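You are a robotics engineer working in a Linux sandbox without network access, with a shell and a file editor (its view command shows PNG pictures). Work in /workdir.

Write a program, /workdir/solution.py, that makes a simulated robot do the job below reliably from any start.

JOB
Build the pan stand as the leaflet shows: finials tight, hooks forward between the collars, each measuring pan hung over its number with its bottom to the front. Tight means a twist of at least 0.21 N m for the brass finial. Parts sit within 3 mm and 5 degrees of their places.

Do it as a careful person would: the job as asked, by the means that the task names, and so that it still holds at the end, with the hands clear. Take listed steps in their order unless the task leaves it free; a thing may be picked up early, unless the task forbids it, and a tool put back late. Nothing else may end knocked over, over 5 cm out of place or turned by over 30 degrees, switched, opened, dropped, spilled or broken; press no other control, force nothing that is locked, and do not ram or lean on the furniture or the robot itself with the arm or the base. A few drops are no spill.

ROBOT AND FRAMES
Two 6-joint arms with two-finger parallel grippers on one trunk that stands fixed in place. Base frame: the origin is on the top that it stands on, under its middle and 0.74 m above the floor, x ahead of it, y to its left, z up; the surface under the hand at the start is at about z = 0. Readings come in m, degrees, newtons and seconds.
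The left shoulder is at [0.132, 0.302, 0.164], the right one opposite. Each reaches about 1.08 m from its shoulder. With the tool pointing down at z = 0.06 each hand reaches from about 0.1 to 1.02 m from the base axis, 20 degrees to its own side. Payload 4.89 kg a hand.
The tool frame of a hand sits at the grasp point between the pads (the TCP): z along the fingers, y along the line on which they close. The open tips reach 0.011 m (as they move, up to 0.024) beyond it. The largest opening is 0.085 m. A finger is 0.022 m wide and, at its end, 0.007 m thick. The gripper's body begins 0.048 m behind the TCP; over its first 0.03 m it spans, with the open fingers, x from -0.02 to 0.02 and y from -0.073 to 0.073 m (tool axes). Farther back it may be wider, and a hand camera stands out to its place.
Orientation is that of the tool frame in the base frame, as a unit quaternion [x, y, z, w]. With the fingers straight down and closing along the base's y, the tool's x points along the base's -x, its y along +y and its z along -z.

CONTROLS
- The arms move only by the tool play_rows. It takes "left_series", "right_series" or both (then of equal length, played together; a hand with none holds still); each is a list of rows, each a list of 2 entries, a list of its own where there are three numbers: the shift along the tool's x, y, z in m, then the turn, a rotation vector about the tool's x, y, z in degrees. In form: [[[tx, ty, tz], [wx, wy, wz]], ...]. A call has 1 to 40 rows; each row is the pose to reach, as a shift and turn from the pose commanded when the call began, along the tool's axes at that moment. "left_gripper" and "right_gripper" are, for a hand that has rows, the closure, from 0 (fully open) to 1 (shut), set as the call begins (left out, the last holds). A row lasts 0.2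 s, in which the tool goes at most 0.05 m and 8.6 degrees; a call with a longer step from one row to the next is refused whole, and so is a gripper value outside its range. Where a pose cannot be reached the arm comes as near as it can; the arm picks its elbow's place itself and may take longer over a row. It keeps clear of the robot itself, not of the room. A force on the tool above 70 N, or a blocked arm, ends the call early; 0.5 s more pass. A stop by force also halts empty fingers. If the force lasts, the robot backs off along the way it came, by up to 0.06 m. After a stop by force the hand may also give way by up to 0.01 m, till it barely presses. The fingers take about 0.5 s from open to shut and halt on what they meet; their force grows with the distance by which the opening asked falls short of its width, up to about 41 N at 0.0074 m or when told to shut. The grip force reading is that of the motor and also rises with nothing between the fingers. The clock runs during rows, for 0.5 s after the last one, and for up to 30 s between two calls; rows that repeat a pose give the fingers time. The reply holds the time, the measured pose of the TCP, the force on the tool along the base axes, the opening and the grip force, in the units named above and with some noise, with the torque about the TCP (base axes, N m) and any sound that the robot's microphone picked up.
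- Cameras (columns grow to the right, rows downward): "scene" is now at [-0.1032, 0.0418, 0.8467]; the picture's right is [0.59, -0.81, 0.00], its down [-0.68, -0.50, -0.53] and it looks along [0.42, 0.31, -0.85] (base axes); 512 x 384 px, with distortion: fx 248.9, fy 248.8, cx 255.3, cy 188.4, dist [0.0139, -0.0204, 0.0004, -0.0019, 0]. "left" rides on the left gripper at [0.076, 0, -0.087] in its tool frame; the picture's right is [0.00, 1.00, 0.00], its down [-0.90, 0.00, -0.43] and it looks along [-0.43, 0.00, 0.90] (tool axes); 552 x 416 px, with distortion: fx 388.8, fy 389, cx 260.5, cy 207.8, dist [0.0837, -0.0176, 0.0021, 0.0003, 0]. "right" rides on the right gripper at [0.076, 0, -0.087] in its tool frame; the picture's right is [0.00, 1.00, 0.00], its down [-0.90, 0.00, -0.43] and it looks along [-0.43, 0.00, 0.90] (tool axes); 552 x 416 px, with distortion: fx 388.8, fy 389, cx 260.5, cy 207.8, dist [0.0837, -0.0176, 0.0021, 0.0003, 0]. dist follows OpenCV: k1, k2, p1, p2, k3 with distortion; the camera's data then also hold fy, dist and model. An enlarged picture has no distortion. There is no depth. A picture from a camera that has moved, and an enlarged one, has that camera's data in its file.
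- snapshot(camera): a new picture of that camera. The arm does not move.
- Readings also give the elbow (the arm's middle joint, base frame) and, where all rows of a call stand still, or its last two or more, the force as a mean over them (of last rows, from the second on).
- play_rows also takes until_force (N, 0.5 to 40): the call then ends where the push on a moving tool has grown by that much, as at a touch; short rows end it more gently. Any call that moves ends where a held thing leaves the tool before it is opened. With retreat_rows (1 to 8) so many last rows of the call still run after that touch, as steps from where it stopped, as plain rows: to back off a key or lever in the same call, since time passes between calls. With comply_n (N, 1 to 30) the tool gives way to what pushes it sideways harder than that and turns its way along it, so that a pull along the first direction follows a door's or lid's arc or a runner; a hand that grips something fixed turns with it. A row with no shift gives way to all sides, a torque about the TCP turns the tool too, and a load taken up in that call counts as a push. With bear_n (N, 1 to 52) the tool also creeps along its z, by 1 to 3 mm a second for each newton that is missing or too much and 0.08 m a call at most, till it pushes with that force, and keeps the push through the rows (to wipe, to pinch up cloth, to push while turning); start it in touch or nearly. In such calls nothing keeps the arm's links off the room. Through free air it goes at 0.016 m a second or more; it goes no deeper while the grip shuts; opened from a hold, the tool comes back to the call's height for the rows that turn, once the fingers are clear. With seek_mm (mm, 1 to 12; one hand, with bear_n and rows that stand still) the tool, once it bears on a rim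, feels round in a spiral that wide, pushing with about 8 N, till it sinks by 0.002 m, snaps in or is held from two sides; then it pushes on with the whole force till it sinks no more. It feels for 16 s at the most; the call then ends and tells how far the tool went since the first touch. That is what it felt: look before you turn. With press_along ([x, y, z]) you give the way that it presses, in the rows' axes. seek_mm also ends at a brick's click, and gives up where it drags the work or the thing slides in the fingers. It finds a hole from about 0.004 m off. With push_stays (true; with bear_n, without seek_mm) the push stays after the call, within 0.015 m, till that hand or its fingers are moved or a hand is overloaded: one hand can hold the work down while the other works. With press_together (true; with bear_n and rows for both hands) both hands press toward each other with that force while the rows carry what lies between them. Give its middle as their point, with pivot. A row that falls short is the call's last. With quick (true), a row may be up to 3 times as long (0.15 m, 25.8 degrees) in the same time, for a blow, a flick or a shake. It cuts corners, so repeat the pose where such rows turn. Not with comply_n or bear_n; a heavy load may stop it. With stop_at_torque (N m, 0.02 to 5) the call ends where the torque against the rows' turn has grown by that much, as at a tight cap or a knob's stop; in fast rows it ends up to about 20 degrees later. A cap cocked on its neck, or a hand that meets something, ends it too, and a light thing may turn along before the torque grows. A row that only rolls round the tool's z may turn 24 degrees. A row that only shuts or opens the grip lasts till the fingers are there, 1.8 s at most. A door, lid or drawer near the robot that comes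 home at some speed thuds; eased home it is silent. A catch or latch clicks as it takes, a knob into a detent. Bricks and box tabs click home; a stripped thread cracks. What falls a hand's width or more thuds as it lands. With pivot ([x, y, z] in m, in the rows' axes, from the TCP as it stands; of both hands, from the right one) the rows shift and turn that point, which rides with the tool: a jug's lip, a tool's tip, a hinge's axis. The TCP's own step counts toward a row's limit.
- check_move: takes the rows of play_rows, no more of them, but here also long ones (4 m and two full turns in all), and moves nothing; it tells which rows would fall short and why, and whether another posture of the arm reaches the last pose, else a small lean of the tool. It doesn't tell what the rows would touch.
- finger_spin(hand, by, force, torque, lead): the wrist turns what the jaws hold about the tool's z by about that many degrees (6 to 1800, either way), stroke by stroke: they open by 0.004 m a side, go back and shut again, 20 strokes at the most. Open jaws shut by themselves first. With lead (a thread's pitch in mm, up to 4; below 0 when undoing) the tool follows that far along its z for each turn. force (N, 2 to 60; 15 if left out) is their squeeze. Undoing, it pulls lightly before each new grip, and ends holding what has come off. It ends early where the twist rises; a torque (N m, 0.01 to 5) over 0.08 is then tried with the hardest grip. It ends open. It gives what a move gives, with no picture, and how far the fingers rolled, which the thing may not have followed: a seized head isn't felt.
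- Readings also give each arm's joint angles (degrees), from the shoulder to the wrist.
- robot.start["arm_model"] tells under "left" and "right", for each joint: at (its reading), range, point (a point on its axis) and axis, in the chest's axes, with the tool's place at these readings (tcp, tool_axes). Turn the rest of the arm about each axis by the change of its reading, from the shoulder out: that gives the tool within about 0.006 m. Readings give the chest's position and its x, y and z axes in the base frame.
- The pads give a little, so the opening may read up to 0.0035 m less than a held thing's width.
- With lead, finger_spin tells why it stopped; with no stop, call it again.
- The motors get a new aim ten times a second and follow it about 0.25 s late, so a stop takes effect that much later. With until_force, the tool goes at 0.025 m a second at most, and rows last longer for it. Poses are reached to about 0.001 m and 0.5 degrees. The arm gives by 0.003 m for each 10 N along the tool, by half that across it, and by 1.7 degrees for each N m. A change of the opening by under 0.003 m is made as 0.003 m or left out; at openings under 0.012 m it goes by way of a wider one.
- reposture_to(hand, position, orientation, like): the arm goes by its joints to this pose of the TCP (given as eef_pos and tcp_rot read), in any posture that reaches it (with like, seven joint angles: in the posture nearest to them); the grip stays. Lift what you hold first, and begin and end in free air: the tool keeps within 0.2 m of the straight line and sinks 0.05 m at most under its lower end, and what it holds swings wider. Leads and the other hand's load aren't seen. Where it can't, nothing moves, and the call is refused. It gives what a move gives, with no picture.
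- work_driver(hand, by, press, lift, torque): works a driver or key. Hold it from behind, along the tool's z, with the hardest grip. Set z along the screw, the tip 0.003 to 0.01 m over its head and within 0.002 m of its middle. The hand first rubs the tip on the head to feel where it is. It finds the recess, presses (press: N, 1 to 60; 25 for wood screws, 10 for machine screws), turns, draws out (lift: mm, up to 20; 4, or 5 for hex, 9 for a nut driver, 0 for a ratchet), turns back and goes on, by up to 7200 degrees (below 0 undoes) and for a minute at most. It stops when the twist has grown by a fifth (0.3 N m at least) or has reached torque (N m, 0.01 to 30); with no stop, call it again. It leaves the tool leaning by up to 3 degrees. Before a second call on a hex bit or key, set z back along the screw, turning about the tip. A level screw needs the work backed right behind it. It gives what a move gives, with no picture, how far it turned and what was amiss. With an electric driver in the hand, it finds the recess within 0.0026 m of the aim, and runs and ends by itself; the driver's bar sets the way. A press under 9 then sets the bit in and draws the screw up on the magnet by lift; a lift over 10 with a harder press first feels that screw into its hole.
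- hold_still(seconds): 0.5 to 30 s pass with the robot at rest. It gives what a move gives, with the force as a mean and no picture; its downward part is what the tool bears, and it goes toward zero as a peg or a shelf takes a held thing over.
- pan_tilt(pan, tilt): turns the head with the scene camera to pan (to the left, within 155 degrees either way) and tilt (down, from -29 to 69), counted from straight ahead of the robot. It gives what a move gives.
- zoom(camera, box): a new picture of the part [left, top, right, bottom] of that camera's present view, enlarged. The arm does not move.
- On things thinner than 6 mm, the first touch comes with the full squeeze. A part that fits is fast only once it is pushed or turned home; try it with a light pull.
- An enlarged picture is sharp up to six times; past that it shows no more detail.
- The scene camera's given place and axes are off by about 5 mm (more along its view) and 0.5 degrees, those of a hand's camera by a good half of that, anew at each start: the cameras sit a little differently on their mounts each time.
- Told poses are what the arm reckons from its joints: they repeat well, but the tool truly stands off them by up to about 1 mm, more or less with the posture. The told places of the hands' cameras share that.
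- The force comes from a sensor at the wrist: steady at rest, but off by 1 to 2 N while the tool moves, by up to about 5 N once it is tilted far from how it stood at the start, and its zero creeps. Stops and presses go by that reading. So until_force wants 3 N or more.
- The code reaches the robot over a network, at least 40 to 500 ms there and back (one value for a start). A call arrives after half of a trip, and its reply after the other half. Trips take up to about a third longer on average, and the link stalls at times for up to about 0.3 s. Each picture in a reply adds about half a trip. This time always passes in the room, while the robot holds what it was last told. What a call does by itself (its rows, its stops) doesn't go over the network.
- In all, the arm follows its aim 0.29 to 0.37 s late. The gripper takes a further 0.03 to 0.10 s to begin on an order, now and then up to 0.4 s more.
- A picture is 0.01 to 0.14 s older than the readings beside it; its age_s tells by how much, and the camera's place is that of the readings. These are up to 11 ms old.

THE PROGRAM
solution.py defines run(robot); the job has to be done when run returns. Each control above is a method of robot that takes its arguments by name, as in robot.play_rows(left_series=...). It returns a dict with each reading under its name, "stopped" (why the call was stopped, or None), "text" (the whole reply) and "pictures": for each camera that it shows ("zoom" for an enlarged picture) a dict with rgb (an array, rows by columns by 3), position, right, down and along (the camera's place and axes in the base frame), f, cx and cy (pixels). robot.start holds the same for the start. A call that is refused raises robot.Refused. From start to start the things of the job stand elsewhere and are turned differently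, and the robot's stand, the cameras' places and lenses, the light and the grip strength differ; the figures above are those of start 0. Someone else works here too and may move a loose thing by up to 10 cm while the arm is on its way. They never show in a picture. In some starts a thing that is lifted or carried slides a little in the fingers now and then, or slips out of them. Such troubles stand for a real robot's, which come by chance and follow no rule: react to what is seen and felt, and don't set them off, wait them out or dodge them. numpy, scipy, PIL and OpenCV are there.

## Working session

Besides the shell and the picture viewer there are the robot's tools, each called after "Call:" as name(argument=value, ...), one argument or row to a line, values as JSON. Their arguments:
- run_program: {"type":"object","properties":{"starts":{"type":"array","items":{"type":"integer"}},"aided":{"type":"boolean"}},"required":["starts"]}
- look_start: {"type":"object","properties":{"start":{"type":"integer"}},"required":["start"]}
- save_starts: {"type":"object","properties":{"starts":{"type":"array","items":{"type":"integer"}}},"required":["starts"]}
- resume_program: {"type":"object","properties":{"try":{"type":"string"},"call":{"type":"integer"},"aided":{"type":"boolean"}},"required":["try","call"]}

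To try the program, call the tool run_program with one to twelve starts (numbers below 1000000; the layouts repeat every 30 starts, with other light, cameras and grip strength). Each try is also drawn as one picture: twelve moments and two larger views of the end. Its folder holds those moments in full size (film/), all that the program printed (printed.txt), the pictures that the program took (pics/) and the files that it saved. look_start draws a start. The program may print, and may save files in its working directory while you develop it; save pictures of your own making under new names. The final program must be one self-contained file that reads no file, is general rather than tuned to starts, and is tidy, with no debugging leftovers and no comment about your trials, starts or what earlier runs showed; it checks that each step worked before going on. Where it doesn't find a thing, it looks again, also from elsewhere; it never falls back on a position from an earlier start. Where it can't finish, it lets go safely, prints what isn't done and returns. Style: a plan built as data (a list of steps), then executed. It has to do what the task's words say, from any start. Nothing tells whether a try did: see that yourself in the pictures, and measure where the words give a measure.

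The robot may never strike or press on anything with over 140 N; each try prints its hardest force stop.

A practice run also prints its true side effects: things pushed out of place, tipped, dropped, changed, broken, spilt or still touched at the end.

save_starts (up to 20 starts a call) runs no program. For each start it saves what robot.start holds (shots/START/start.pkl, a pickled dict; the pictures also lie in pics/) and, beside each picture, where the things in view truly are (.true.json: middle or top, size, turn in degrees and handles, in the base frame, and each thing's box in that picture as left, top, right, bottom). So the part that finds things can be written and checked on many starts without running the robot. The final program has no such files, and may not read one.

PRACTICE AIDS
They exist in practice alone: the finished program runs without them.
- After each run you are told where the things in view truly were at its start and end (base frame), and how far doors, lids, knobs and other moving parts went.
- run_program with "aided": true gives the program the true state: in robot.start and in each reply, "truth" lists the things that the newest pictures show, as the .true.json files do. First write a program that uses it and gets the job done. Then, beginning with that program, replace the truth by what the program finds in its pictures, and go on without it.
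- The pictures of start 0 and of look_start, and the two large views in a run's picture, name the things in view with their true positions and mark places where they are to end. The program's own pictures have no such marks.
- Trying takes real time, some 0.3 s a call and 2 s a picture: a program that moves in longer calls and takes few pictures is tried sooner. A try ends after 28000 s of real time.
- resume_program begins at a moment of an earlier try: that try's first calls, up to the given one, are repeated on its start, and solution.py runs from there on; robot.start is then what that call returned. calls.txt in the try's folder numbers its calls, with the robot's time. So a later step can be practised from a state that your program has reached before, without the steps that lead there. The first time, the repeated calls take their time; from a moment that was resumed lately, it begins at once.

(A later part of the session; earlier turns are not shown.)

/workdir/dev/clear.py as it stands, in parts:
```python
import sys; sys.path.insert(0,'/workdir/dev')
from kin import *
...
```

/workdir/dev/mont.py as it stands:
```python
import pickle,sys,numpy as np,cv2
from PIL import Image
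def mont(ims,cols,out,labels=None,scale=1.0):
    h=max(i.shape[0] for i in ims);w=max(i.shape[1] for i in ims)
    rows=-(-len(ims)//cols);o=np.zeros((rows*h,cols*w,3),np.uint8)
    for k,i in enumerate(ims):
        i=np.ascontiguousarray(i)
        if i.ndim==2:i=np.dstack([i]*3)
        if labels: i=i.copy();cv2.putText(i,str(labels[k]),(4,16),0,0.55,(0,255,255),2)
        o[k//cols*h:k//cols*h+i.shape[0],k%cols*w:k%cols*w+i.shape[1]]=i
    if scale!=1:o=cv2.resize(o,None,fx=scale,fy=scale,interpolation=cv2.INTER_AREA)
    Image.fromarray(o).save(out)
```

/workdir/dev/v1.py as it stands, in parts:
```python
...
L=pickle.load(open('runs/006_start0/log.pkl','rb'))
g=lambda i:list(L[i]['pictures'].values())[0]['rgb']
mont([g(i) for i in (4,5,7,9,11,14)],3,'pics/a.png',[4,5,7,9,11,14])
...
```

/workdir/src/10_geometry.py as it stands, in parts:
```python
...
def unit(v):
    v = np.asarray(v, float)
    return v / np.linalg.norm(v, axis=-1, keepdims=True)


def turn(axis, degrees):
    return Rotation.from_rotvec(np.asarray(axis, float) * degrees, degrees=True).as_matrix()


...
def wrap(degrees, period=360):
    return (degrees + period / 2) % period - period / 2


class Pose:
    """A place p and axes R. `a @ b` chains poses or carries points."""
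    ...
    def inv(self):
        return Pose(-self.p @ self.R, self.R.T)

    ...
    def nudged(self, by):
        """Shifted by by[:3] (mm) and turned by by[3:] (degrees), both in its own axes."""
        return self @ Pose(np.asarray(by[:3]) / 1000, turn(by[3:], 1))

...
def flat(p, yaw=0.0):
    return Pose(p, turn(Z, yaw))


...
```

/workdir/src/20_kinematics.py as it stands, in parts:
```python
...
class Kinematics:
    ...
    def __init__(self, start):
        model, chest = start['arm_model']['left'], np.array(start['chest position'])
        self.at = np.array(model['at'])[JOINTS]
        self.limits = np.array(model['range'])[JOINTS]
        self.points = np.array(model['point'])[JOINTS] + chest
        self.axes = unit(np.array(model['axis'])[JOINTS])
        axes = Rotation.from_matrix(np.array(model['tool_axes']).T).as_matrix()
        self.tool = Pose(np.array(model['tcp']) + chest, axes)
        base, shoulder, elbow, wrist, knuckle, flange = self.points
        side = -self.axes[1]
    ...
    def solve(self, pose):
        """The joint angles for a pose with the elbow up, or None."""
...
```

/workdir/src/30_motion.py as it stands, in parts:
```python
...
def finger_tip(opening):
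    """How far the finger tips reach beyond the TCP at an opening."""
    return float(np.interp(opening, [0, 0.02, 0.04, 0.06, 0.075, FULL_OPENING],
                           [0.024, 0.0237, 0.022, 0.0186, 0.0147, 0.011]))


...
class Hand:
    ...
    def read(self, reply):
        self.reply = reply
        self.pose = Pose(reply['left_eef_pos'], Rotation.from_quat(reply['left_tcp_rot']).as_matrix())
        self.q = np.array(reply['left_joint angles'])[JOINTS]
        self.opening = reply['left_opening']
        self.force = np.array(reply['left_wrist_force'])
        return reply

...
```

View /workdir/pics/a.png

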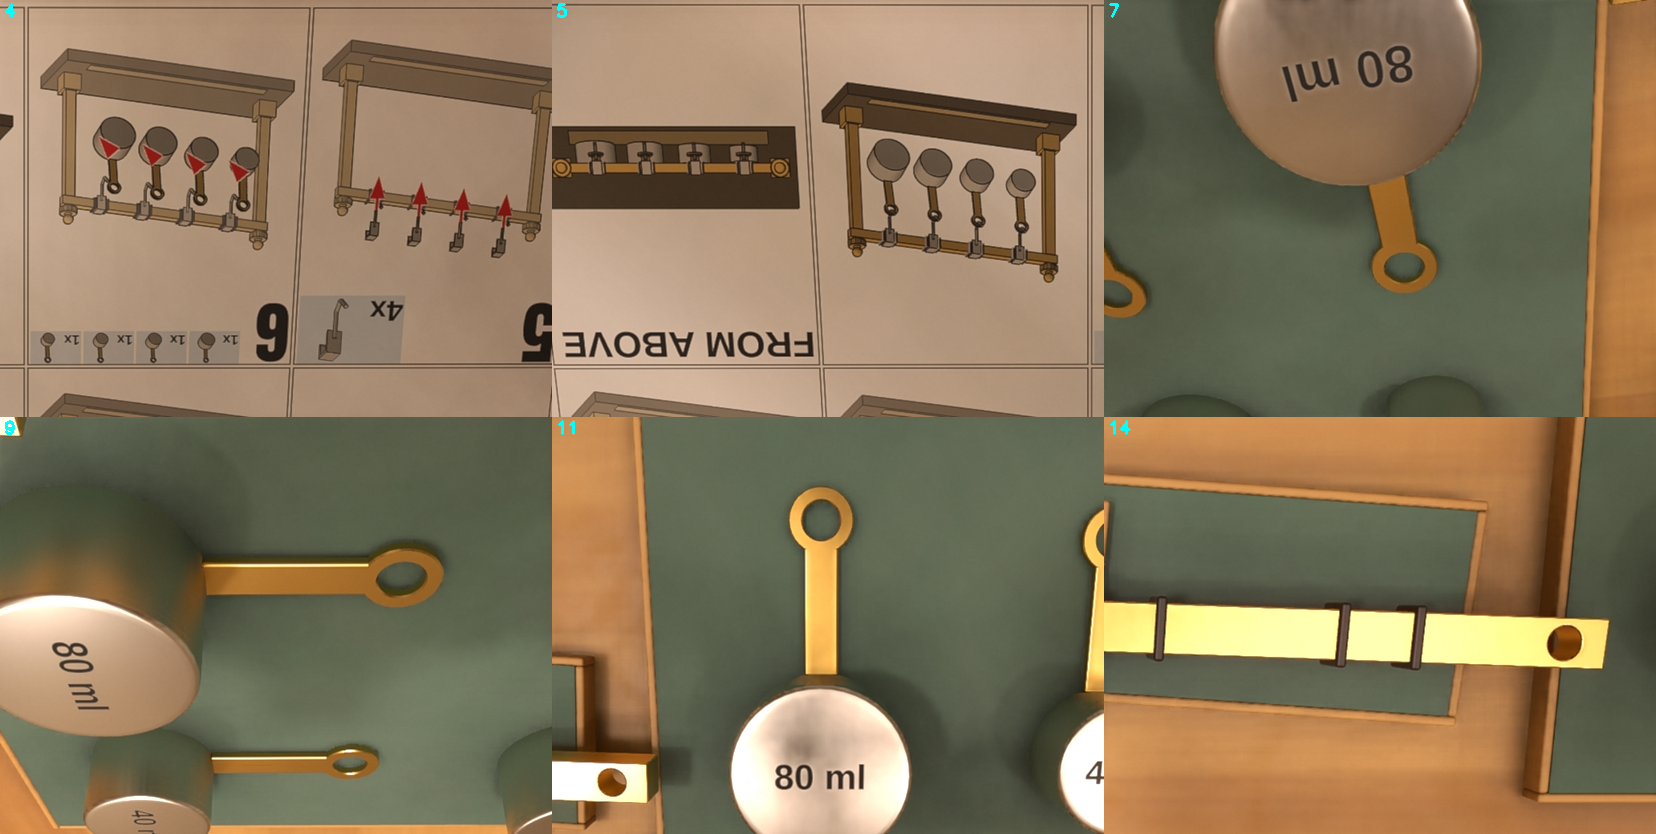

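View /workdir/pics/b.png

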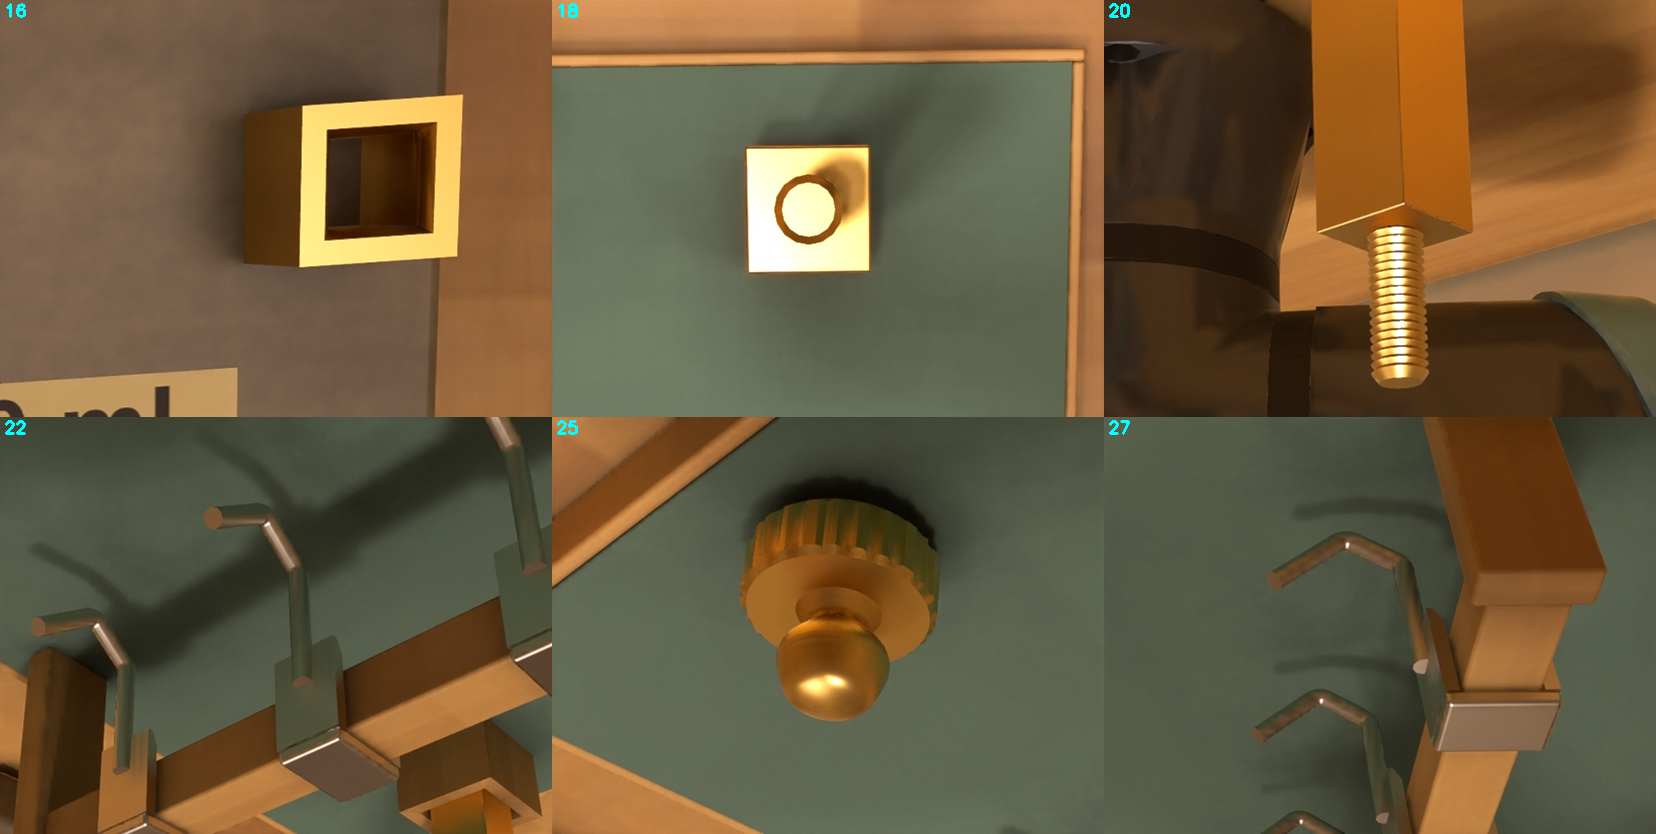

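```bash
cd /workdir; cat > src/40_vision.py <<'E'


# ---------------------------------------------------------------- shapes and their edges

def stroke(corners, step):
    """Points along a run of corners, each with the run's direction there."""
    rows = []
    for a, b in zip(corners, corners[1:]):
        a, b = np.asarray(a, float), np.asarray(b, float)
        count = int(np.clip(np.linalg.norm(b - a) / step, 1, 60))
        rows.append(np.c_[a + np.outer((np.arange(count) + 0.5) / count, b - a), np.tile(unit(b - a), (count, 1))])
    return np.vstack(rows)


def hoop(centre, radius, step, u=X, v=Y):
    a = np.linspace(0, 2 * np.pi, int(np.clip(2 * np.pi * radius / step, 8, 90)), endpoint=False)[:, None]
    return np.c_[centre + radius * (np.cos(a) * u + np.sin(a) * v), np.cos(a) * v - np.sin(a) * u]


def slab_span(start, way, half):
    """From where to where rays run between the planes at -half and +half."""
    way = np.where(np.abs(way) < 1e-12, 1e-12, way)
    a, b = (-half - start) / way, (half - start) / way
    return np.minimum(a, b), np.maximum(a, b)


def round_span(start, way, radius):
    """From where to where rays run within a radius of the origin."""
    aa = np.maximum((way ** 2).sum(1), 1e-18)
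    middle = -(start * way).sum(1) / aa
    inside = radius ** 2 - ((start + middle[:, None] * way) ** 2).sum(1)
    half = np.where(inside > 0, np.sqrt(np.abs(inside) / aa), -1)
    return middle - half, middle + half


class Solid:
    """A box, rod (round its z) or ball in a part's frame. Flat ones are marks that hide nothing."""

    def __init__(self, kind, pose, half, drawn=True):
        self.kind, self.pose, self.half, self.drawn = kind, pose, np.array(half, float), drawn

    def edges(self, eye, step):
        (a, b, h), eye = self.half, self.pose.inv() @ eye
        levels = {-h, h}
        if self.kind == 'box':
            corners = [(a, b), (-a, b), (-a, -b), (a, -b), (a, b)]
            rows = [stroke([(*c, z) for c in corners], step) for z in levels]
            rows += [stroke([(*c, -h), (*c, h)], step) for c in corners[:4] if h]
        elif self.kind == 'rod':
            rows = [hoop(z * Z, a, step) for z in levels if 2 * a > min(step * 3, h)]
            far = np.hypot(*eye[:2])
            if h and far > a:
                for side in (-1, 1):
                    rim = turn(Z, side * np.degrees(np.arccos(a / far))) @ [*eye[:2] * a / far, 0]
                    rows.append(stroke([rim - h * Z, rim + h * Z], step))
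        else:
            share = a / np.linalg.norm(eye)
            u = unit(np.cross(eye, [0.6, 0.8, 0.01]))
            rows = [hoop(eye * share ** 2, a * np.sqrt(1 - share ** 2), step, u, np.cross(unit(eye), u))]
        rows = np.vstack(rows + [np.zeros((0, 6))])
        return np.c_[self.pose @ rows[:, :3], rows[:, 3:] @ self.pose.R.T]

    def hides(self, points, eye):
        half = self.half - 0.00005
        if half[2] <= 0:
            return np.zeros(len(points), bool)
        start = self.pose.inv() @ points
        way = self.pose.inv() @ eye - start
        near, far = slab_span(start, way, half)
        if self.kind != 'box':
            count = 2 if self.kind == 'rod' else 3
            near[:, 0], far[:, 0] = near[:, 1], far[:, 1] = round_span(start[:, :count], way[:, :count], half[0])
        return np.maximum(near.max(1), 0) < np.minimum(far.min(1), 1)

    def placed(self, pose):
        return Solid(self.kind, pose @ self.pose, self.half, self.drawn)


def block(low, high, drawn=True):
    """A box between two corners, given in mm."""
    low, high = np.array(low) / 1000, np.array(high) / 1000
    return Solid('box', Pose((low + high) / 2), np.abs(high - low) / 2, drawn)


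def rod(a, b, radius, axis=Z, drawn=True):
    """A round bar from a to b in mm, or a circle about an axis if they are the same."""
    a, b = np.array(a) / 1000, np.array(b) / 1000
    length = np.linalg.norm(b - a)
    R = Rotation.align_vectors([b - a if length else axis], [Z])[0].as_matrix()
    return Solid('rod', Pose((a + b) / 2, R), [radius / 1000, radius / 1000, length / 2], drawn)


def ball(centre, radius):
    return Solid('ball', Pose(np.array(centre) / 1000), [radius / 1000] * 3)


def outline(shape, eye, step):
    """The edge points of a shape that an eye in its frame sees, with their directions."""
    rows = np.vstack([solid.edges(eye, step) for solid in shape if solid.drawn])
    return rows[~np.any([solid.hides(rows[:, :3], eye) for solid in shape], axis=0)]


# ---------------------------------------------------------------- pictures

class View:
    """A picture, its camera's pose, and the solids that stand in the way."""

    def __init__(self, picture, correction=Pose(), screens=()):
        axes = Rotation.from_matrix(np.array([picture[k] for k in ('right', 'down', 'along')]).T).as_matrix()
        self.told = Pose(picture['position'], axes)
        self.pose, self.screens = self.told @ correction, list(screens)
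        self.f = np.array([picture['f'], picture.get('fy', picture['f'])])
        self.centre = np.array([picture['cx'], picture['cy']])
        self.dist = np.array(picture.get('dist', np.zeros(5)), float)
        self.rgb = np.asarray(picture['rgb'])
        self.size = np.array(self.rgb.shape[1::-1])
        smooth = cv2.GaussianBlur(self.rgb.astype(np.float32), (0, 0), 0.7)
        self.slopes = [cv2.Scharr(smooth, -1, *d, scale=1 / 32) for d in ((1, 0), (0, 1))]
        self.grain = max(float(np.median(np.linalg.norm(self.slopes[0], axis=2))), 0.7)

    def project(self, points, pose=None):
        """Pixels of points; those far outside the picture all land off it."""
        seen = (pose or self.pose).inv() @ points
        xy = seen[..., :2] / np.maximum(seen[..., 2:], 1e-4)
        x, y = np.moveaxis(np.clip(xy, -1.1, 1.1), -1, 0)
        (k1, k2, p1, p2, k3), r2 = self.dist, x * x + y * y
        gain = 1 + r2 * (k1 + r2 * (k2 + r2 * k3))
        bent = np.stack([x * gain + 2 * p1 * x * y + p2 * (r2 + 2 * x * x),
                         y * gain + 2 * p2 * x * y + p1 * (r2 + 2 * y * y)], -1)
        return bent * self.f + self.centre

    def inside(self, pixels, margin=3):
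        return np.all((pixels >= margin) & (pixels <= self.size - 1 - margin), axis=-1)

    def sample(self, image, pixels):
        return cv2.remap(image, pixels.astype(np.float32), None, cv2.INTER_LINEAR, borderMode=cv2.BORDER_REPLICATE)

    def edges(self, shape, pose):
        """The shape's edge points in view (in its frame), their pixels, and the normals there."""
        eye = pose.inv() @ self.pose.p
        rows = outline(shape, eye, 4 * min(np.linalg.norm(s.pose.p - eye) for s in shape) / self.f[0])
        points = pose @ rows[:, :3]
        pixels = self.project(points)
        along = self.project(points + 1e-4 * rows[:, 3:] @ pose.R.T) - pixels
        length = np.linalg.norm(along, axis=1)
        keep = self.inside(pixels) & (length * np.linalg.norm(points - self.pose.p, axis=1) > 5e-6 * self.f[0])
        for screen in self.screens:
            keep &= ~screen.hides(points, self.pose.p)
        return rows[keep, :3], pixels[keep], along[keep, ::-1] * [1, -1] / length[keep, None]

    def steps(self, pixels, normals, reach):
        """Offsets along the normals at which the picture has a like edge, and how clear each is (0 to 1)."""
        offsets = np.arange(-np.ceil(reach) - 1, np.ceil(reach) + 1.5)
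        at = pixels[:, None] + offsets[:, None] * normals[:, None]
        gx, gy = (self.sample(slope, at) for slope in self.slopes)
        nx, ny = normals[:, 0, None, None], normals[:, 1, None, None]
        across, along = np.linalg.norm(gx * nx + gy * ny, axis=2), np.linalg.norm(gx * ny - gy * nx, axis=2)
        a, b, c = across[:, :-2], across[:, 1:-1], across[:, 2:]
        peak = (b > a) & (b >= c) & self.inside(at[:, 1:-1], 1)
        strength = np.maximum(b - 1.5 * along[:, 1:-1] - self.grain, 0) * peak
        return offsets[1:-1] + peak * (a - c) / np.minimum(2 * (a + c - 2 * b), -1e-6), strength / (strength + 4 * self.grain)


def matches(view, shape, pose, blur):
    """Where the picture has the shape's edges, looking about `blur` pixels to each side."""
    points, pixels, normals = view.edges(shape, pose)
    if not len(points):
        return points, pixels, normals, np.zeros(0)
    offsets, clear = view.steps(pixels, normals, 2.5 * blur)
    weight = clear ** 2 * np.exp(-0.5 * (offsets / blur) ** 2)
    rows, best = np.arange(len(points)), weight.argmax(1)
    return points, pixels + offsets[rows, best, None] * normals, normals, weight[rows, best]


def support(views, shape, pose):
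    """The share of a shape's edges that the pictures bear out, and how many points were in view."""
    weight = np.concatenate([matches(view, shape, pose, 1.0)[3] for view in views])
    return float(np.sqrt(weight).sum() / (len(weight) + 5)), len(weight)


def fit(views, shape, pose, slack, blurs=(5, 3, 2, 1.2, 1, 1), mount_slack=None):
    """The pose near a guess at which a shape's edges lie on those in the pictures.

    slack says how far it may be off along and about its own axes (mm, degrees). With mount_slack
    the cameras' poses get one shared correction too, which is left in the views."""
    slack = np.r_[slack, np.zeros(6) if mount_slack is None else mount_slack]
    free, state, cameras = np.flatnonzero(slack), np.zeros(12), [view.pose for view in views]
    for blur in blurs:
        found = [matches(view, shape, pose.nudged(state[:6]), blur) for view in views]
        weight = np.concatenate([f[3] for f in found])

        def misses(s):
            at = pose.nudged(s[:6])
            return np.concatenate([((view.project(at @ points, camera.nudged(s[6:])) - pixels) * normals).sum(1)
                                   for view, camera, (points, pixels, normals, _) in zip(views, cameras, found)])

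        miss = misses(state)
        slope = np.stack([(misses(state + 0.01 * np.eye(12)[k]) - miss) / 0.01 for k in free], 1)
        step, prior = np.zeros(len(free)), slack[free] ** -2.0
        for _ in range(4):
            trust = 0.25 * weight / (1 + ((miss + slope @ step) / (0.5 * blur)) ** 2) / (0.5 * blur) ** 2
            step = -np.linalg.solve((slope.T * trust) @ slope + np.diag(prior), (slope.T * trust) @ miss + prior * state[free])
        state[free] += step
        for view, camera in zip(views, cameras):
            view.pose = camera.nudged(state[6:])
    return pose.nudged(state[:6])
E
cat > dev/lib.py <<'E'
import sys,pickle,glob,time,os
sys.path.insert(0,'/workdir/dev')
from mont import mont
for f in sorted(glob.glob('/workdir/src/[0-9]*.py')): exec(compile(open(f).read(),f,'exec'))
np.set_printoptions(precision=3,suppress=True,linewidth=200)
def pic(r): return list(r['pictures'].values())[0]
def overlay(view,items,scale=1,crop=None):
    im=cv2.resize(view.rgb,None,fx=scale,fy=scale,interpolation=cv2.INTER_CUBIC).copy()
    allp=[]
    for shape,pose in items:
        pts,px,n=view.edges(shape,pose)
        if not len(px): continue
        w=matches(view,shape,pose,1.0)[3]
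        allp.append(px)
        for p,ww in zip(px,w):
            q=np.round((p+0.5)*scale-0.5).astype(int)
            cv2.rectangle(im,tuple(q-(scale>1)*0),tuple(q+1),(0,255,255) if ww>0.15 else (255,0,255),-1)
    if crop and allp:
        c=(np.vstack(allp).min(0)+np.vstack(allp).max(0))/2*scale
        w,h=crop; x=int(np.clip(c[0]-w/2,0,max(im.shape[1]-w,0)));y=int(np.clip(c[1]-h/2,0,max(im.shape[0]-h,0)))
        im=im[y:y+h,x:x+w]
    return im
def dimfit(groups,par,free,blurs=(5,3,2,1.5,1,1,1),prior=3.0):
    """groups: list of (views, maker(par)->(shape,pose)); par: dict; free: names. Fits by re-matching edges."""
    par=dict(par);p0=dict(par)
    for blur in blurs:
        rows=[];res=[];W=[]
        for views,maker in groups:
            shape,pose=maker(par)
            for v in views:
                eye=pose.inv()@v.pose.p
                def allpts(shape,pose,like=None):
                    eye=pose.inv()@v.pose.p
                    r=[s.edges(eye,step) for s in shape if s.drawn]
                    return r
                pts,tgt,nrm,w=matches(v,shape,pose,blur)
                if not len(pts): continue
                # attach each point to its solid, in normalised solid coordinates
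                step=4*min(np.linalg.norm(s.pose.p-eye) for s in shape)/v.f[0]
                own=np.zeros(len(pts),int);bd=np.full(len(pts),9.)
                for k,s in enumerate(shape):
                    if not s.drawn: continue
                    e=s.edges(eye,step)[:,:3]
                    if not len(e): continue
                    d=np.linalg.norm(pts[:,None]-e[None],axis=2).min(1);own[d<bd]=k;bd=np.minimum(bd,d)
                loc=np.array([(shape[k].pose.inv()@p)/np.maximum(shape[k].half,1e-9) for k,p in zip(own,pts)])
                def miss(pp):
                    sh,po=maker(pp);P=np.zeros_like(pts)
                    for k in set(own): P[own==k]=sh[k].pose@(loc[own==k]*sh[k].half)
                    return ((v.project(po@P)-tgt)*nrm).sum(1)
                m=miss(par);J=np.stack([(miss({**par,n:par[n]+0.01})-m)/0.01 for n in free],1)
                rows.append(J);res.append(m);W.append(w)
        J=np.vstack(rows);m=np.concatenate(res);w=np.concatenate(W);st=np.zeros(len(free))
        cur=np.array([par[n]-p0[n] for n in free])
        for _ in range(5):
            t=w/(1+((m+J@st)/(0.5*blur))**2)/(0.5*blur)**2*0.25
            Hm=(J.T*t)@J+np.eye(len(free))/prior**2
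            st=-np.linalg.solve(Hm,(J.T*t)@m+cur/prior**2)
        for n,s in zip(free,st): par[n]+=s
    sd=np.sqrt(np.diag(np.linalg.inv(Hm)))
    return par,dict(zip(free,sd))
def show(par,sd): print('  '.join('%s=%.2f(%.2f)'%(n,par[n],sd[n]) for n in sd))
def load(path): return pickle.load(open('/workdir/runs/%s/log.pkl'%path,'rb'))
def truths(L,name):
    best=[]
    for r in L:
        t=[x for x in r.get('truth',[]) if x['name']==name]
        if len(t)>len(best): best=t
    return best
E
cat > dev/v2.py <<'E'
from lib import *
L=load('011_start0')
for r in L: print(r['tag'],end=' ')
mont([pic(r)['rgb'] for r in L[1:10]],3,'/workdir/pics/a.png',[r['tag'] for r in L[1:10]])
E
cd dev; python3 v2.py
```

```text
wall survey survey survey calib calib calib calib calib calib rail railhover pan post hook finial 
```

View /workdir/pics/a.png

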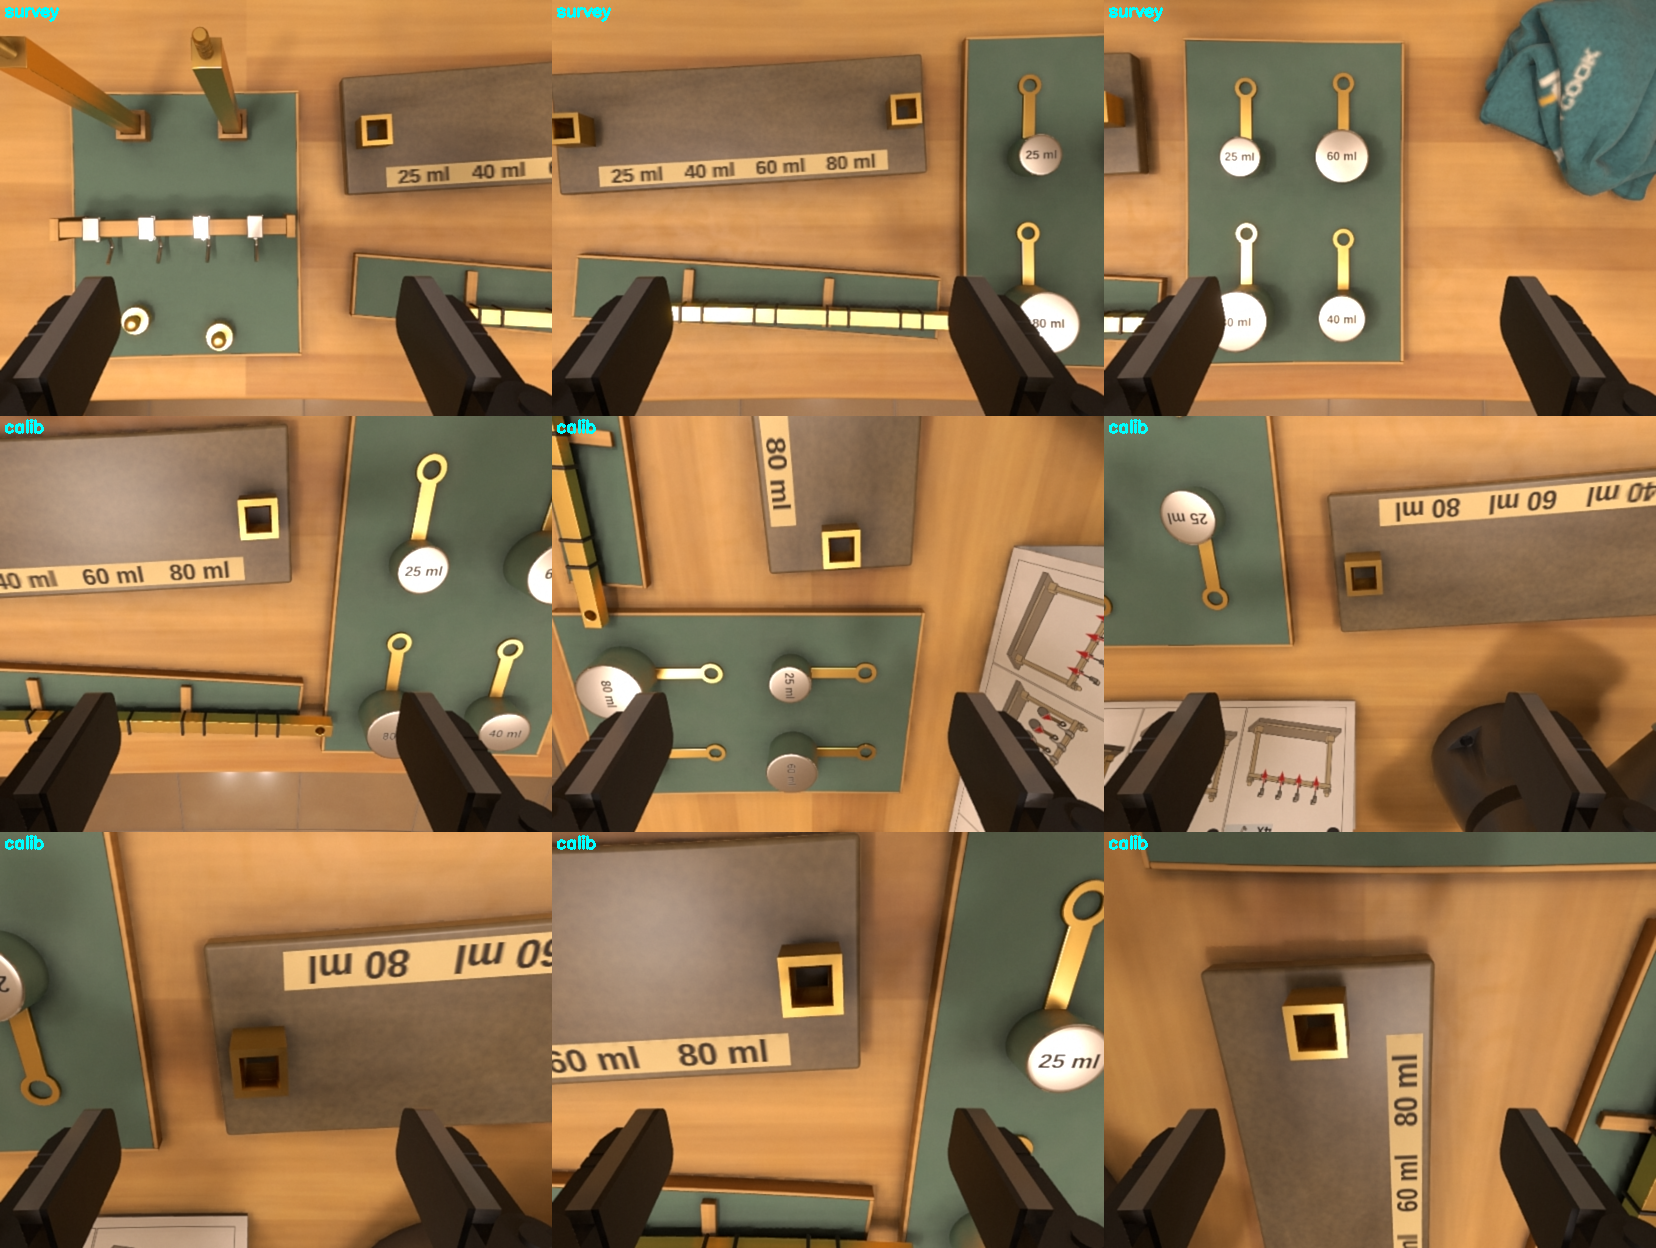

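```bash
cd /workdir; cat >> src/40_vision.py <<'E'


def finger_screens(tool, opening):
    """What the fingers hide from the hand's camera."""
    y, tip = opening * 500, finger_tip(opening) * 1000
    solids = [block([-12, s * (y - 1), tip + 1], [12, s * (y + 9), tip - 45]) for s in (-1, 1)]
    solids += [block([-15, s * (y + 2), tip - 12], [15, s * (y + 15), tip - 70]) for s in (-1, 1)]
    solids += [block([-20, s * (y + 4), tip - 32], [20, s * (y + 35), tip - 70]) for s in (-1, 1)]
    return [solid.placed(tool) for solid in solids]
E
cat >> dev/lib.py <<'E'
def toolof(r):
    h=r['hand'];return Pose(h['left_eef_pos'],Rotation.from_quat(h['left_tcp_rot']).as_matrix()),h['left_opening']
def mkview(r,corr=Pose()):
    return View(pic(r),corr,finger_screens(*toolof(r)) if 'hand' in r else [])
E
cat > dev/v3.py <<'E'
from lib import *
def footshape(p):
    s=[block([-p['w'],-p['l'],0],[p['w'],p['l'],p['h']]),block([p['x0'],-p['ll'],p['lh']],[p['x1'],p['ll'],p['lh']])]
    for y in (-p['sy'],p['sy']):
        s+=[block([p['sx']-p['so'],y-p['so'],p['h']],[p['sx']+p['so'],y+p['so'],p['sh']]),block([p['sx']-p['si'],y-p['si'],p['sh']],[p['sx']+p['si'],y+p['si'],p['sh']])]
    return s
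P=dict(w=60,l=185,h=20,x0=35,x1=54,ll=146,lh=20.3,sy=160,sx=0,so=14,si=8.7,sh=47)
if __name__=='__main__':
  ims=[]
  for st in (0,3,5):
    L=load('011_start%d'%st);t=truths(L,'limestone foot')[0]
    V=[mkview(r) for r in L if r['tag'] in('survey','calib')]
    pose=flat([*t['centre'][:2],0],wrap(t['yaw'],180)%180-90);par=dict(P)
    for it in range(3):
        t0=time.time()
        pose=fit(V,footshape(par),pose,[10,10,0.5,0.2,0.2,3],blurs=(10,7,5,3,2,1.2,1,1) if it==0 else (2,1,1),mount_slack=[3,3,3,.4,.4,.4]);t1=time.time()
        par,sd=dimfit([(V,lambda p:(footshape(p),pose))],par,list(P),blurs=(3,2,1,1))
    print(st,pose,t['centre'],t['yaw'],'corr',V[0].told.inv()@V[0].pose,support(V,footshape(par),pose),t1-t0);show(par,sd)
    if st==0: mont([overlay(v,[(footshape(par),pose)]) for v in V[3:]],3,'/workdir/pics/a.png')
E
cd dev; python3 v3.py
```

```text
0 [296.2 407.7   0.7] mm [ 3.37 -0.33 -0.05] deg [0.297, 0.41, 0.024] 93.0 corr [ 0.7 -2.5  1.6] mm [ 0.15 -0.02 -0.38] deg (0.7018548802633157, 2205) 0.13769793510437012
w=59.05(0.05)  l=184.40(0.06)  h=22.29(0.15)  x0=35.00(3.00)  x1=54.00(3.00)  ll=146.00(3.00)  lh=20.30(3.00)  sy=160.03(0.04)  sx=0.04(0.04)  so=14.17(0.03)  si=9.56(0.05)  sh=46.81(0.11)
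3 [303.2 507.8   1.8] mm [-2.13  0.18  0.01] deg [0.302, 0.508, 0.024] 88.0 corr [ 0.4 -1.5  3.5] mm [-0.26 -0.24 -0.35] deg (0.7288506772670634, 2919) 0.12534260749816895
w=60.12(0.05)  l=183.20(0.06)  h=19.25(0.15)  x0=34.00(0.05)  x1=54.09(0.05)  ll=145.13(0.10)  lh=21.78(0.13)  sy=160.06(0.04)  sx=0.04(0.04)  so=14.05(0.03)  si=9.61(0.04)  sh=47.35(0.10)
5 [287.9 416.1   0.3] mm [ 4.32 -0.25 -0.11] deg [0.286, 0.417, 0.024] 94.0 corr [-0.6 -0.2 -0.3] mm [-0.41  0.26 -0.29] deg (0.723941475471675, 2781) 0.12231802940368652
w=59.37(0.06)  l=183.35(0.07)  h=21.11(0.15)  x0=34.10(0.05)  x1=54.36(0.05)  ll=145.24(0.10)  lh=21.34(0.13)  sy=160.21(0.04)  sx=0.08(0.04)  so=14.15(0.03)  si=9.62(0.05)  sh=47.13(0.11)
```

View /workdir/pics/a.png

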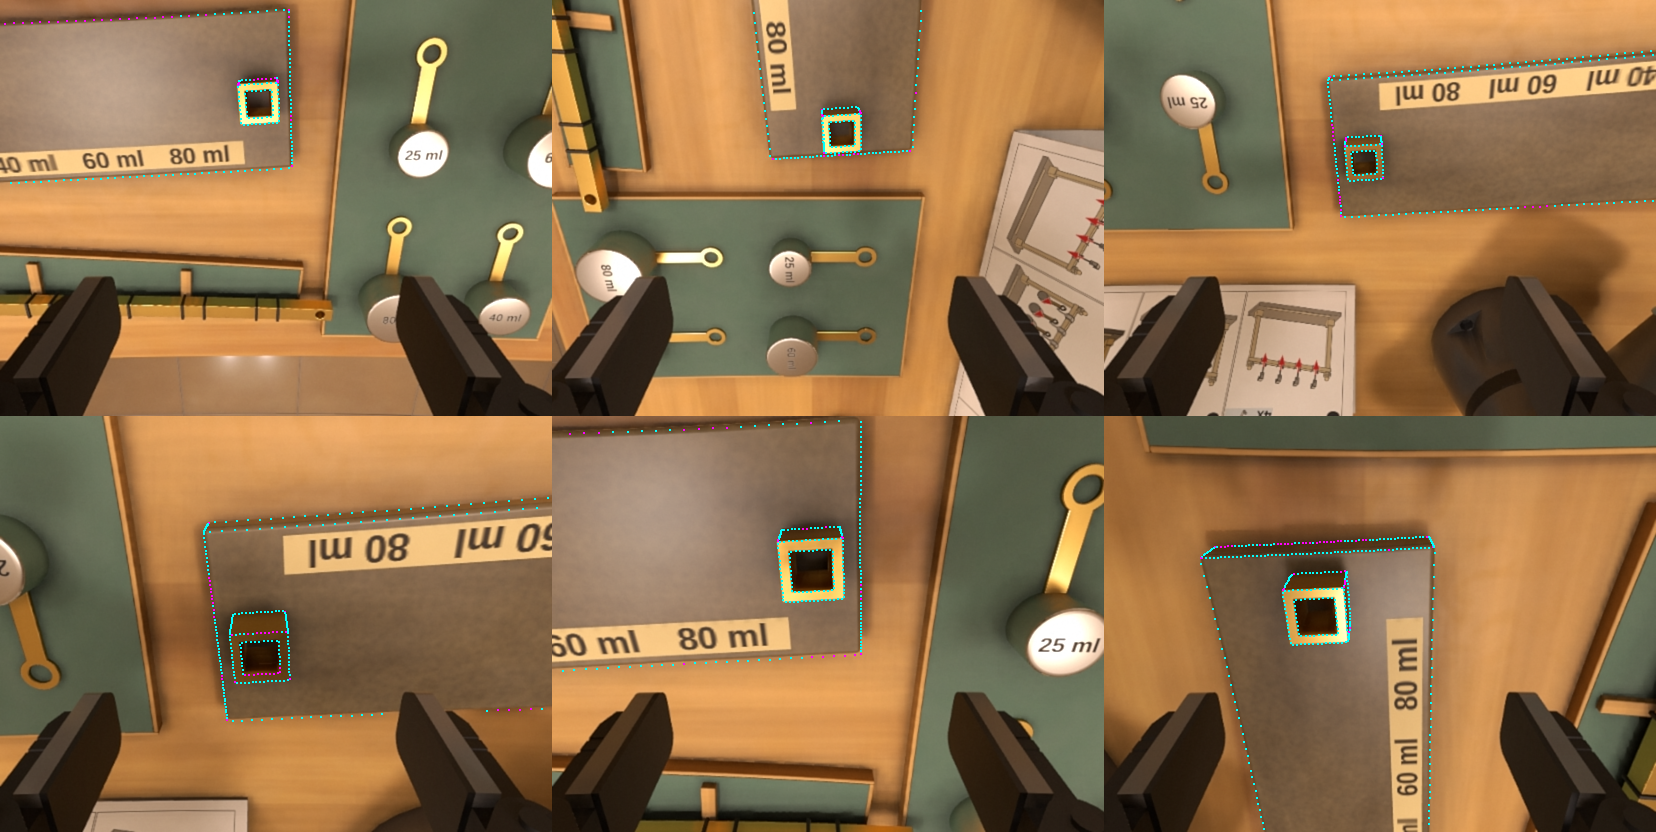

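```bash
cd /workdir; cat > dev/v4.py <<'E'
from lib import *
def sock(y): return [block([-14.1,y-14.1,22],[14.1,y+14.1,47]),block([-9.6,y-9.6,47],[9.6,y+9.6,47])]
LABEL=block([34,-145,22.2],[54.2,145,22.2])
FOOT=[block([-60,-185,0],[60,185,22]),LABEL]+sock(-160)+sock(160)
FINE=[block([-60,-185,0],[60,185,22],False),LABEL]+sock(-160)+sock(160)
def calib(L,verbose=False):
    t=truths(L,'limestone foot')[0]
    V=[mkview(r) for r in L if r['tag'] in('survey','calib')]
    pose=flat([*t['centre'][:2],0],wrap(t['yaw'],180)%180-90)
    pose=fit(V,FOOT,pose,[10,10,0.5,0.2,0.2,3],blurs=(10,7,5,3,2),mount_slack=[3,3,3,.4,.4,.4])
    V=V[3:]
    pose=fit(V,FINE,pose,[10,10,3,0.3,0.3,3],blurs=(2,1.5,1,1,1),mount_slack=[3,3,1,.4,.4,.4])
    corr=V[0].told.inv()@V[0].pose
    if verbose:
        print(pose,t['centre'],'corr',corr,'%.2f'%support(V,FINE,pose)[0])
        B=pose@Pose([0,0.16,0])
        print('    ',*[np.round((fit([v],sock(0),B,[2,2,0,0,0,1],blurs=(2,1,1)).p-B.p)[:2]*1000,2) for v in V])
    return corr,pose
if __name__=='__main__':
  for st in (0,3,5,7,12,13,14,17,18,20,26,28):
    print(st,end=' ');calib(load('011_start%d'%st),True)
E
cd dev; python3 v4.py
```

```text
0 [295.9 408.    1.4] mm [3.39 0.19 0.22] deg [0.297, 0.41, 0.024] corr [ 0.7 -1.5  0.6] mm [ 0.16 -0.02 -0.34] deg 0.83
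     [-0.23 -0.08] [0.09 0.18] [-0.04 -0.11] [-0.06  0.08] [0.03 0.  ] [ 0.03 -0.08]
3 [303.1 508.1   1.4] mm [-2.12  0.41  0.26] deg [0.302, 0.508, 0.024] corr [ 0.3 -1.4  3.3] mm [-0.27 -0.21 -0.33] deg 0.82
     [-0.18 -0.04] [-0.12  0.08] [-0.15  0.25] [0.01 0.03] [ 0.07 -0.05] [ 0.04 -0.03]
5 [287.9 416.5   1.1] mm [4.35 0.05 0.15] deg [0.286, 0.417, 0.024] corr [-0.3  0.5 -0.8] mm [-0.46  0.18 -0.27] deg 0.79
     [ 0.1  -0.09] [ 0.05 -0.01] [ 0.14 -0.49] [-0.14  0.08] [-0.01  0.05] [-0.   -0.06]
7 [214.9 462.8   2.1] mm [ 1.47  0.03 -0.07] deg [0.215, 0.462, 0.024] corr [ 1.6 -0.5 -0.3] mm [-0.21  0.11 -0.22] deg 0.72
     [-0.45 -0.37] [-0.02 -0.04] [-0.2  0.1] [-0.66  0.23] [0. 0.] [-0.05 -0.3 ]
12 [287.5 515.8   1.2] mm [1.23 0.17 0.25] deg [0.288, 0.514, 0.024] corr [-2.8 -2.7  2.9] mm [-0.32  0.13  0.07] deg 0.78
     [ 0.01 -0.26] [-0.06  0.07] [ 0.07 -0.16] [-0.02  0.14] [0.02 0.06] [-0.02 -0.07]
13 [239.1 560.    1.4] mm [-1.14  0.08  0.08] deg [0.24, 0.562, 0.024] corr [ 0.4  0.1 -2.1] mm [ 0.15 -0.43  0.18] deg 0.69
     [ 0.04 -0.07] [-0.04 -0.04] [-0.05 -0.24] [-0.25 -0.17] [0.05 0.03] [-0.11  0.11]
14 [274.  462.    1.5] mm [-4.6   0.29  0.34] deg [0.273, 0.463, 0.024] corr [-0.9  1.7 -0.5] mm [-0.33 -0.38  0.17] deg 0.78
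     [-0.09  0.16] [0.02 0.13] [0.02 0.03] [-0.01  0.02] [0.04 0.01] [-0.06 -0.16]
17 [287.9 465.1   0.5] mm [4.46 0.18 0.4 ] deg [0.287, 0.462, 0.024] corr [ 2.5 -0.8 -2.1] mm [-0.16 -0.38 -0.24] deg 0.77
     [-0.44  0.03] [-0.17  0.31] [-0.25  0.52] [-0.23 -0.01] [ 0.06 -0.07] [ 0.08 -0.06]
18 [245.2 571.2   2.3] mm [1.7  0.04 0.19] deg [0.244, 0.57, 0.024] corr [-2.2  1.4  4.1] mm [-0.16  0.   -0.16] deg 0.78
     [0.16 0.07] [0.03 0.02] [ 0.3  -0.15] [-0.21 -0.36] [0.04 0.03] [-0.11 -0.03]
20 [300.8 567.2   0.8] mm [-6.14  0.16  0.23] deg [0.3, 0.564, 0.024] corr [ 2.5 -3.  -1. ] mm [-0.41 -0.02 -0.08] deg 0.78
     [-0.01  0.02] [0.03 0.  ] [-0.12 -0.02] [-0.25 -0.03] [ 0.07 -0.04] [0.02 0.1 ]
26 [224.  469.9   1.4] mm [-1.68  0.06  0.14] deg [0.223, 0.471, 0.024] corr [  2.3  -1.  -11.1] mm [ 0.16 -0.28 -0.21] deg 0.75
     [0.11 0.08] [-0.11  0.04] [0.1  0.18] [-0.43 -0.19] [ 0.07 -0.  ] [-0.1  0. ]
28 [306.  424.8   0.7] mm [-16.24   0.24   0.1 ] deg [0.306, 0.424, 0.024] corr [ 0.2  1.9 -0.7] mm [-0.04 -0.41 -0.02] deg 0.77
     [ 0.07 -0.23] [-0.12 -0.  ] [ 0.07 -0.05] [-0.18  0.04] [0.07 0.  ] [0.01 0.05]
```

```bash
cd /workdir; cat > dev/v5.py <<'E'
from lib import *
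from v4 import calib
L=load('011_start0');corr,_=calib(L);M=load('006_start0')
VM=[View(pic(r),corr) for r in M];VL={r['tag']:mkview(r,corr) for r in L}
def pose6(p,n): return Pose([p[n+'x']/1000,p[n+'y']/1000,p[n+'z']/1000],turn(Z,p[n+'w'])@turn(Y,p.get(n+'v',0))@turn(X,p.get(n+'u',0)))
ims=[]
def rail(p):
    s=[block([-p['w'],-p['l'],-p['h']],[p['w'],p['l'],p['h']])]
    for c in (-1.5,-.5,.5,1.5):
        for k in(-1,1):
            y=c*p['pitch']+k*p['g'];s.append(block([-p['cw'],y-p['ct'],-p['ch']],[p['cw'],y+p['ct'],p['ch']]))
    for y in(-p['hy'],p['hy']): s.append(rod([0,y,p['h']],[0,y,p['h']],p['r']))
    return s,pose6(p,'P')
p=dict(w=8,h=7,l=172,pitch=66,g=10,cw=9,ch=9,ct=1.2,hy=160,r=4.75,Px=488,Py=468,Pz=27,Pw=-2,Pv=0,Pu=0)
V=[VM[13],VM[14],VM[11],VL['rail'],VL['railhover']]+[mkview(r,corr) for r in L if r['tag']=='calib'][:2]
p,sd=dimfit([(V,rail)],p,[k for k in p if k[0]=='P'],blurs=(10,7,5,3,2));p,sd=dimfit([(V,rail)],p,list(p),blurs=(3,2,1.5,1,1));show(p,sd)
ims+=[overlay(v,[rail(p)]) for v in (VM[14],VL['railhover'])]
def post(p):
    return [block([-p['w'],-p['w'],-200],[p['w'],p['w'],0]),rod([0,0,0],[0,0,p['s']],p['r']),rod([0,0,p['t']],[0,0,p['t']],p['r2'])],pose6(p,'P')
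p=dict(w=8,s=20.5,r=4,t=22,r2=3,Px=297,Py=111,Pz=212,Pw=1,Pv=0,Pu=0)
V=[VM[17],VM[18],VM[19],VM[20],VL['post']]
p,sd=dimfit([(V,post)],p,[k for k in p if k[0]=='P'],blurs=(15,10,7,5,3,2));p,sd=dimfit([(V,post)],p,list(p),blurs=(3,2,1.5,1,1));show(p,sd)
ims+=[overlay(v,[post(p)]) for v in (VM[20],VL['post'])]
def fin(p):
    return [rod([0,0,0],[0,0,p['h']],p['r']),rod([0,0,p['h']],[0,0,p['nh']],p['nr']),ball([0,0,p['bz']],p['br'])],pose6(p,'P')
p=dict(h=11,r=13.7,nh=15,nr=5.5,bz=22.5,br=7.5,Px=494,Py=14,Pz=12,Pw=0)
p2=dict(p,Px=511,Py=98)
V=[VM[24],VM[25],VL['finial'],VL['hook'],mkview(L[1],corr)]
p,sd=dimfit([(V,fin)],p,['Px','Py'],blurs=(15,10,7,5,3,2));p,sd=dimfit([(V,fin)],p,[k for k in p if k not in('Pw','Pz')],blurs=(5,3,2,1.5,1,1));show(p,sd)
ims+=[overlay(v,[fin(p)]) for v in (VM[25],VL['finial'])]
mont(ims,3,'/workdir/pics/a.png')
E
cd dev; python3 v5.py
```

```text
w=6.99(0.03)  h=7.32(0.16)  l=171.69(0.10)  pitch=68.88(0.10)  g=10.55(0.05)  cw=8.47(0.04)  ch=8.38(0.26)  ct=0.00(0.04)  hy=160.16(0.11)  r=4.71(0.07)  Px=488.21(0.04)  Py=467.64(0.06)  Pz=28.36(0.18)  Pw=-1.97(0.02)  Pv=-2.50(0.24)  Pu=0.02(0.06)
w=7.92(0.02)  s=20.31(0.06)  r=3.94(0.02)  t=22.14(0.06)  r2=3.03(0.02)  Px=296.77(0.02)  Py=110.03(0.02)  Pz=214.13(0.03)  Pw=0.92(0.17)  Pv=0.26(0.06)  Pu=-0.39(0.07)
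h=10.92(0.30)  r=13.53(0.07)  nh=15.39(0.69)  nr=6.31(0.18)  bz=20.46(0.37)  br=7.93(0.10)  Px=495.16(0.11)  Py=10.09(0.14)
```

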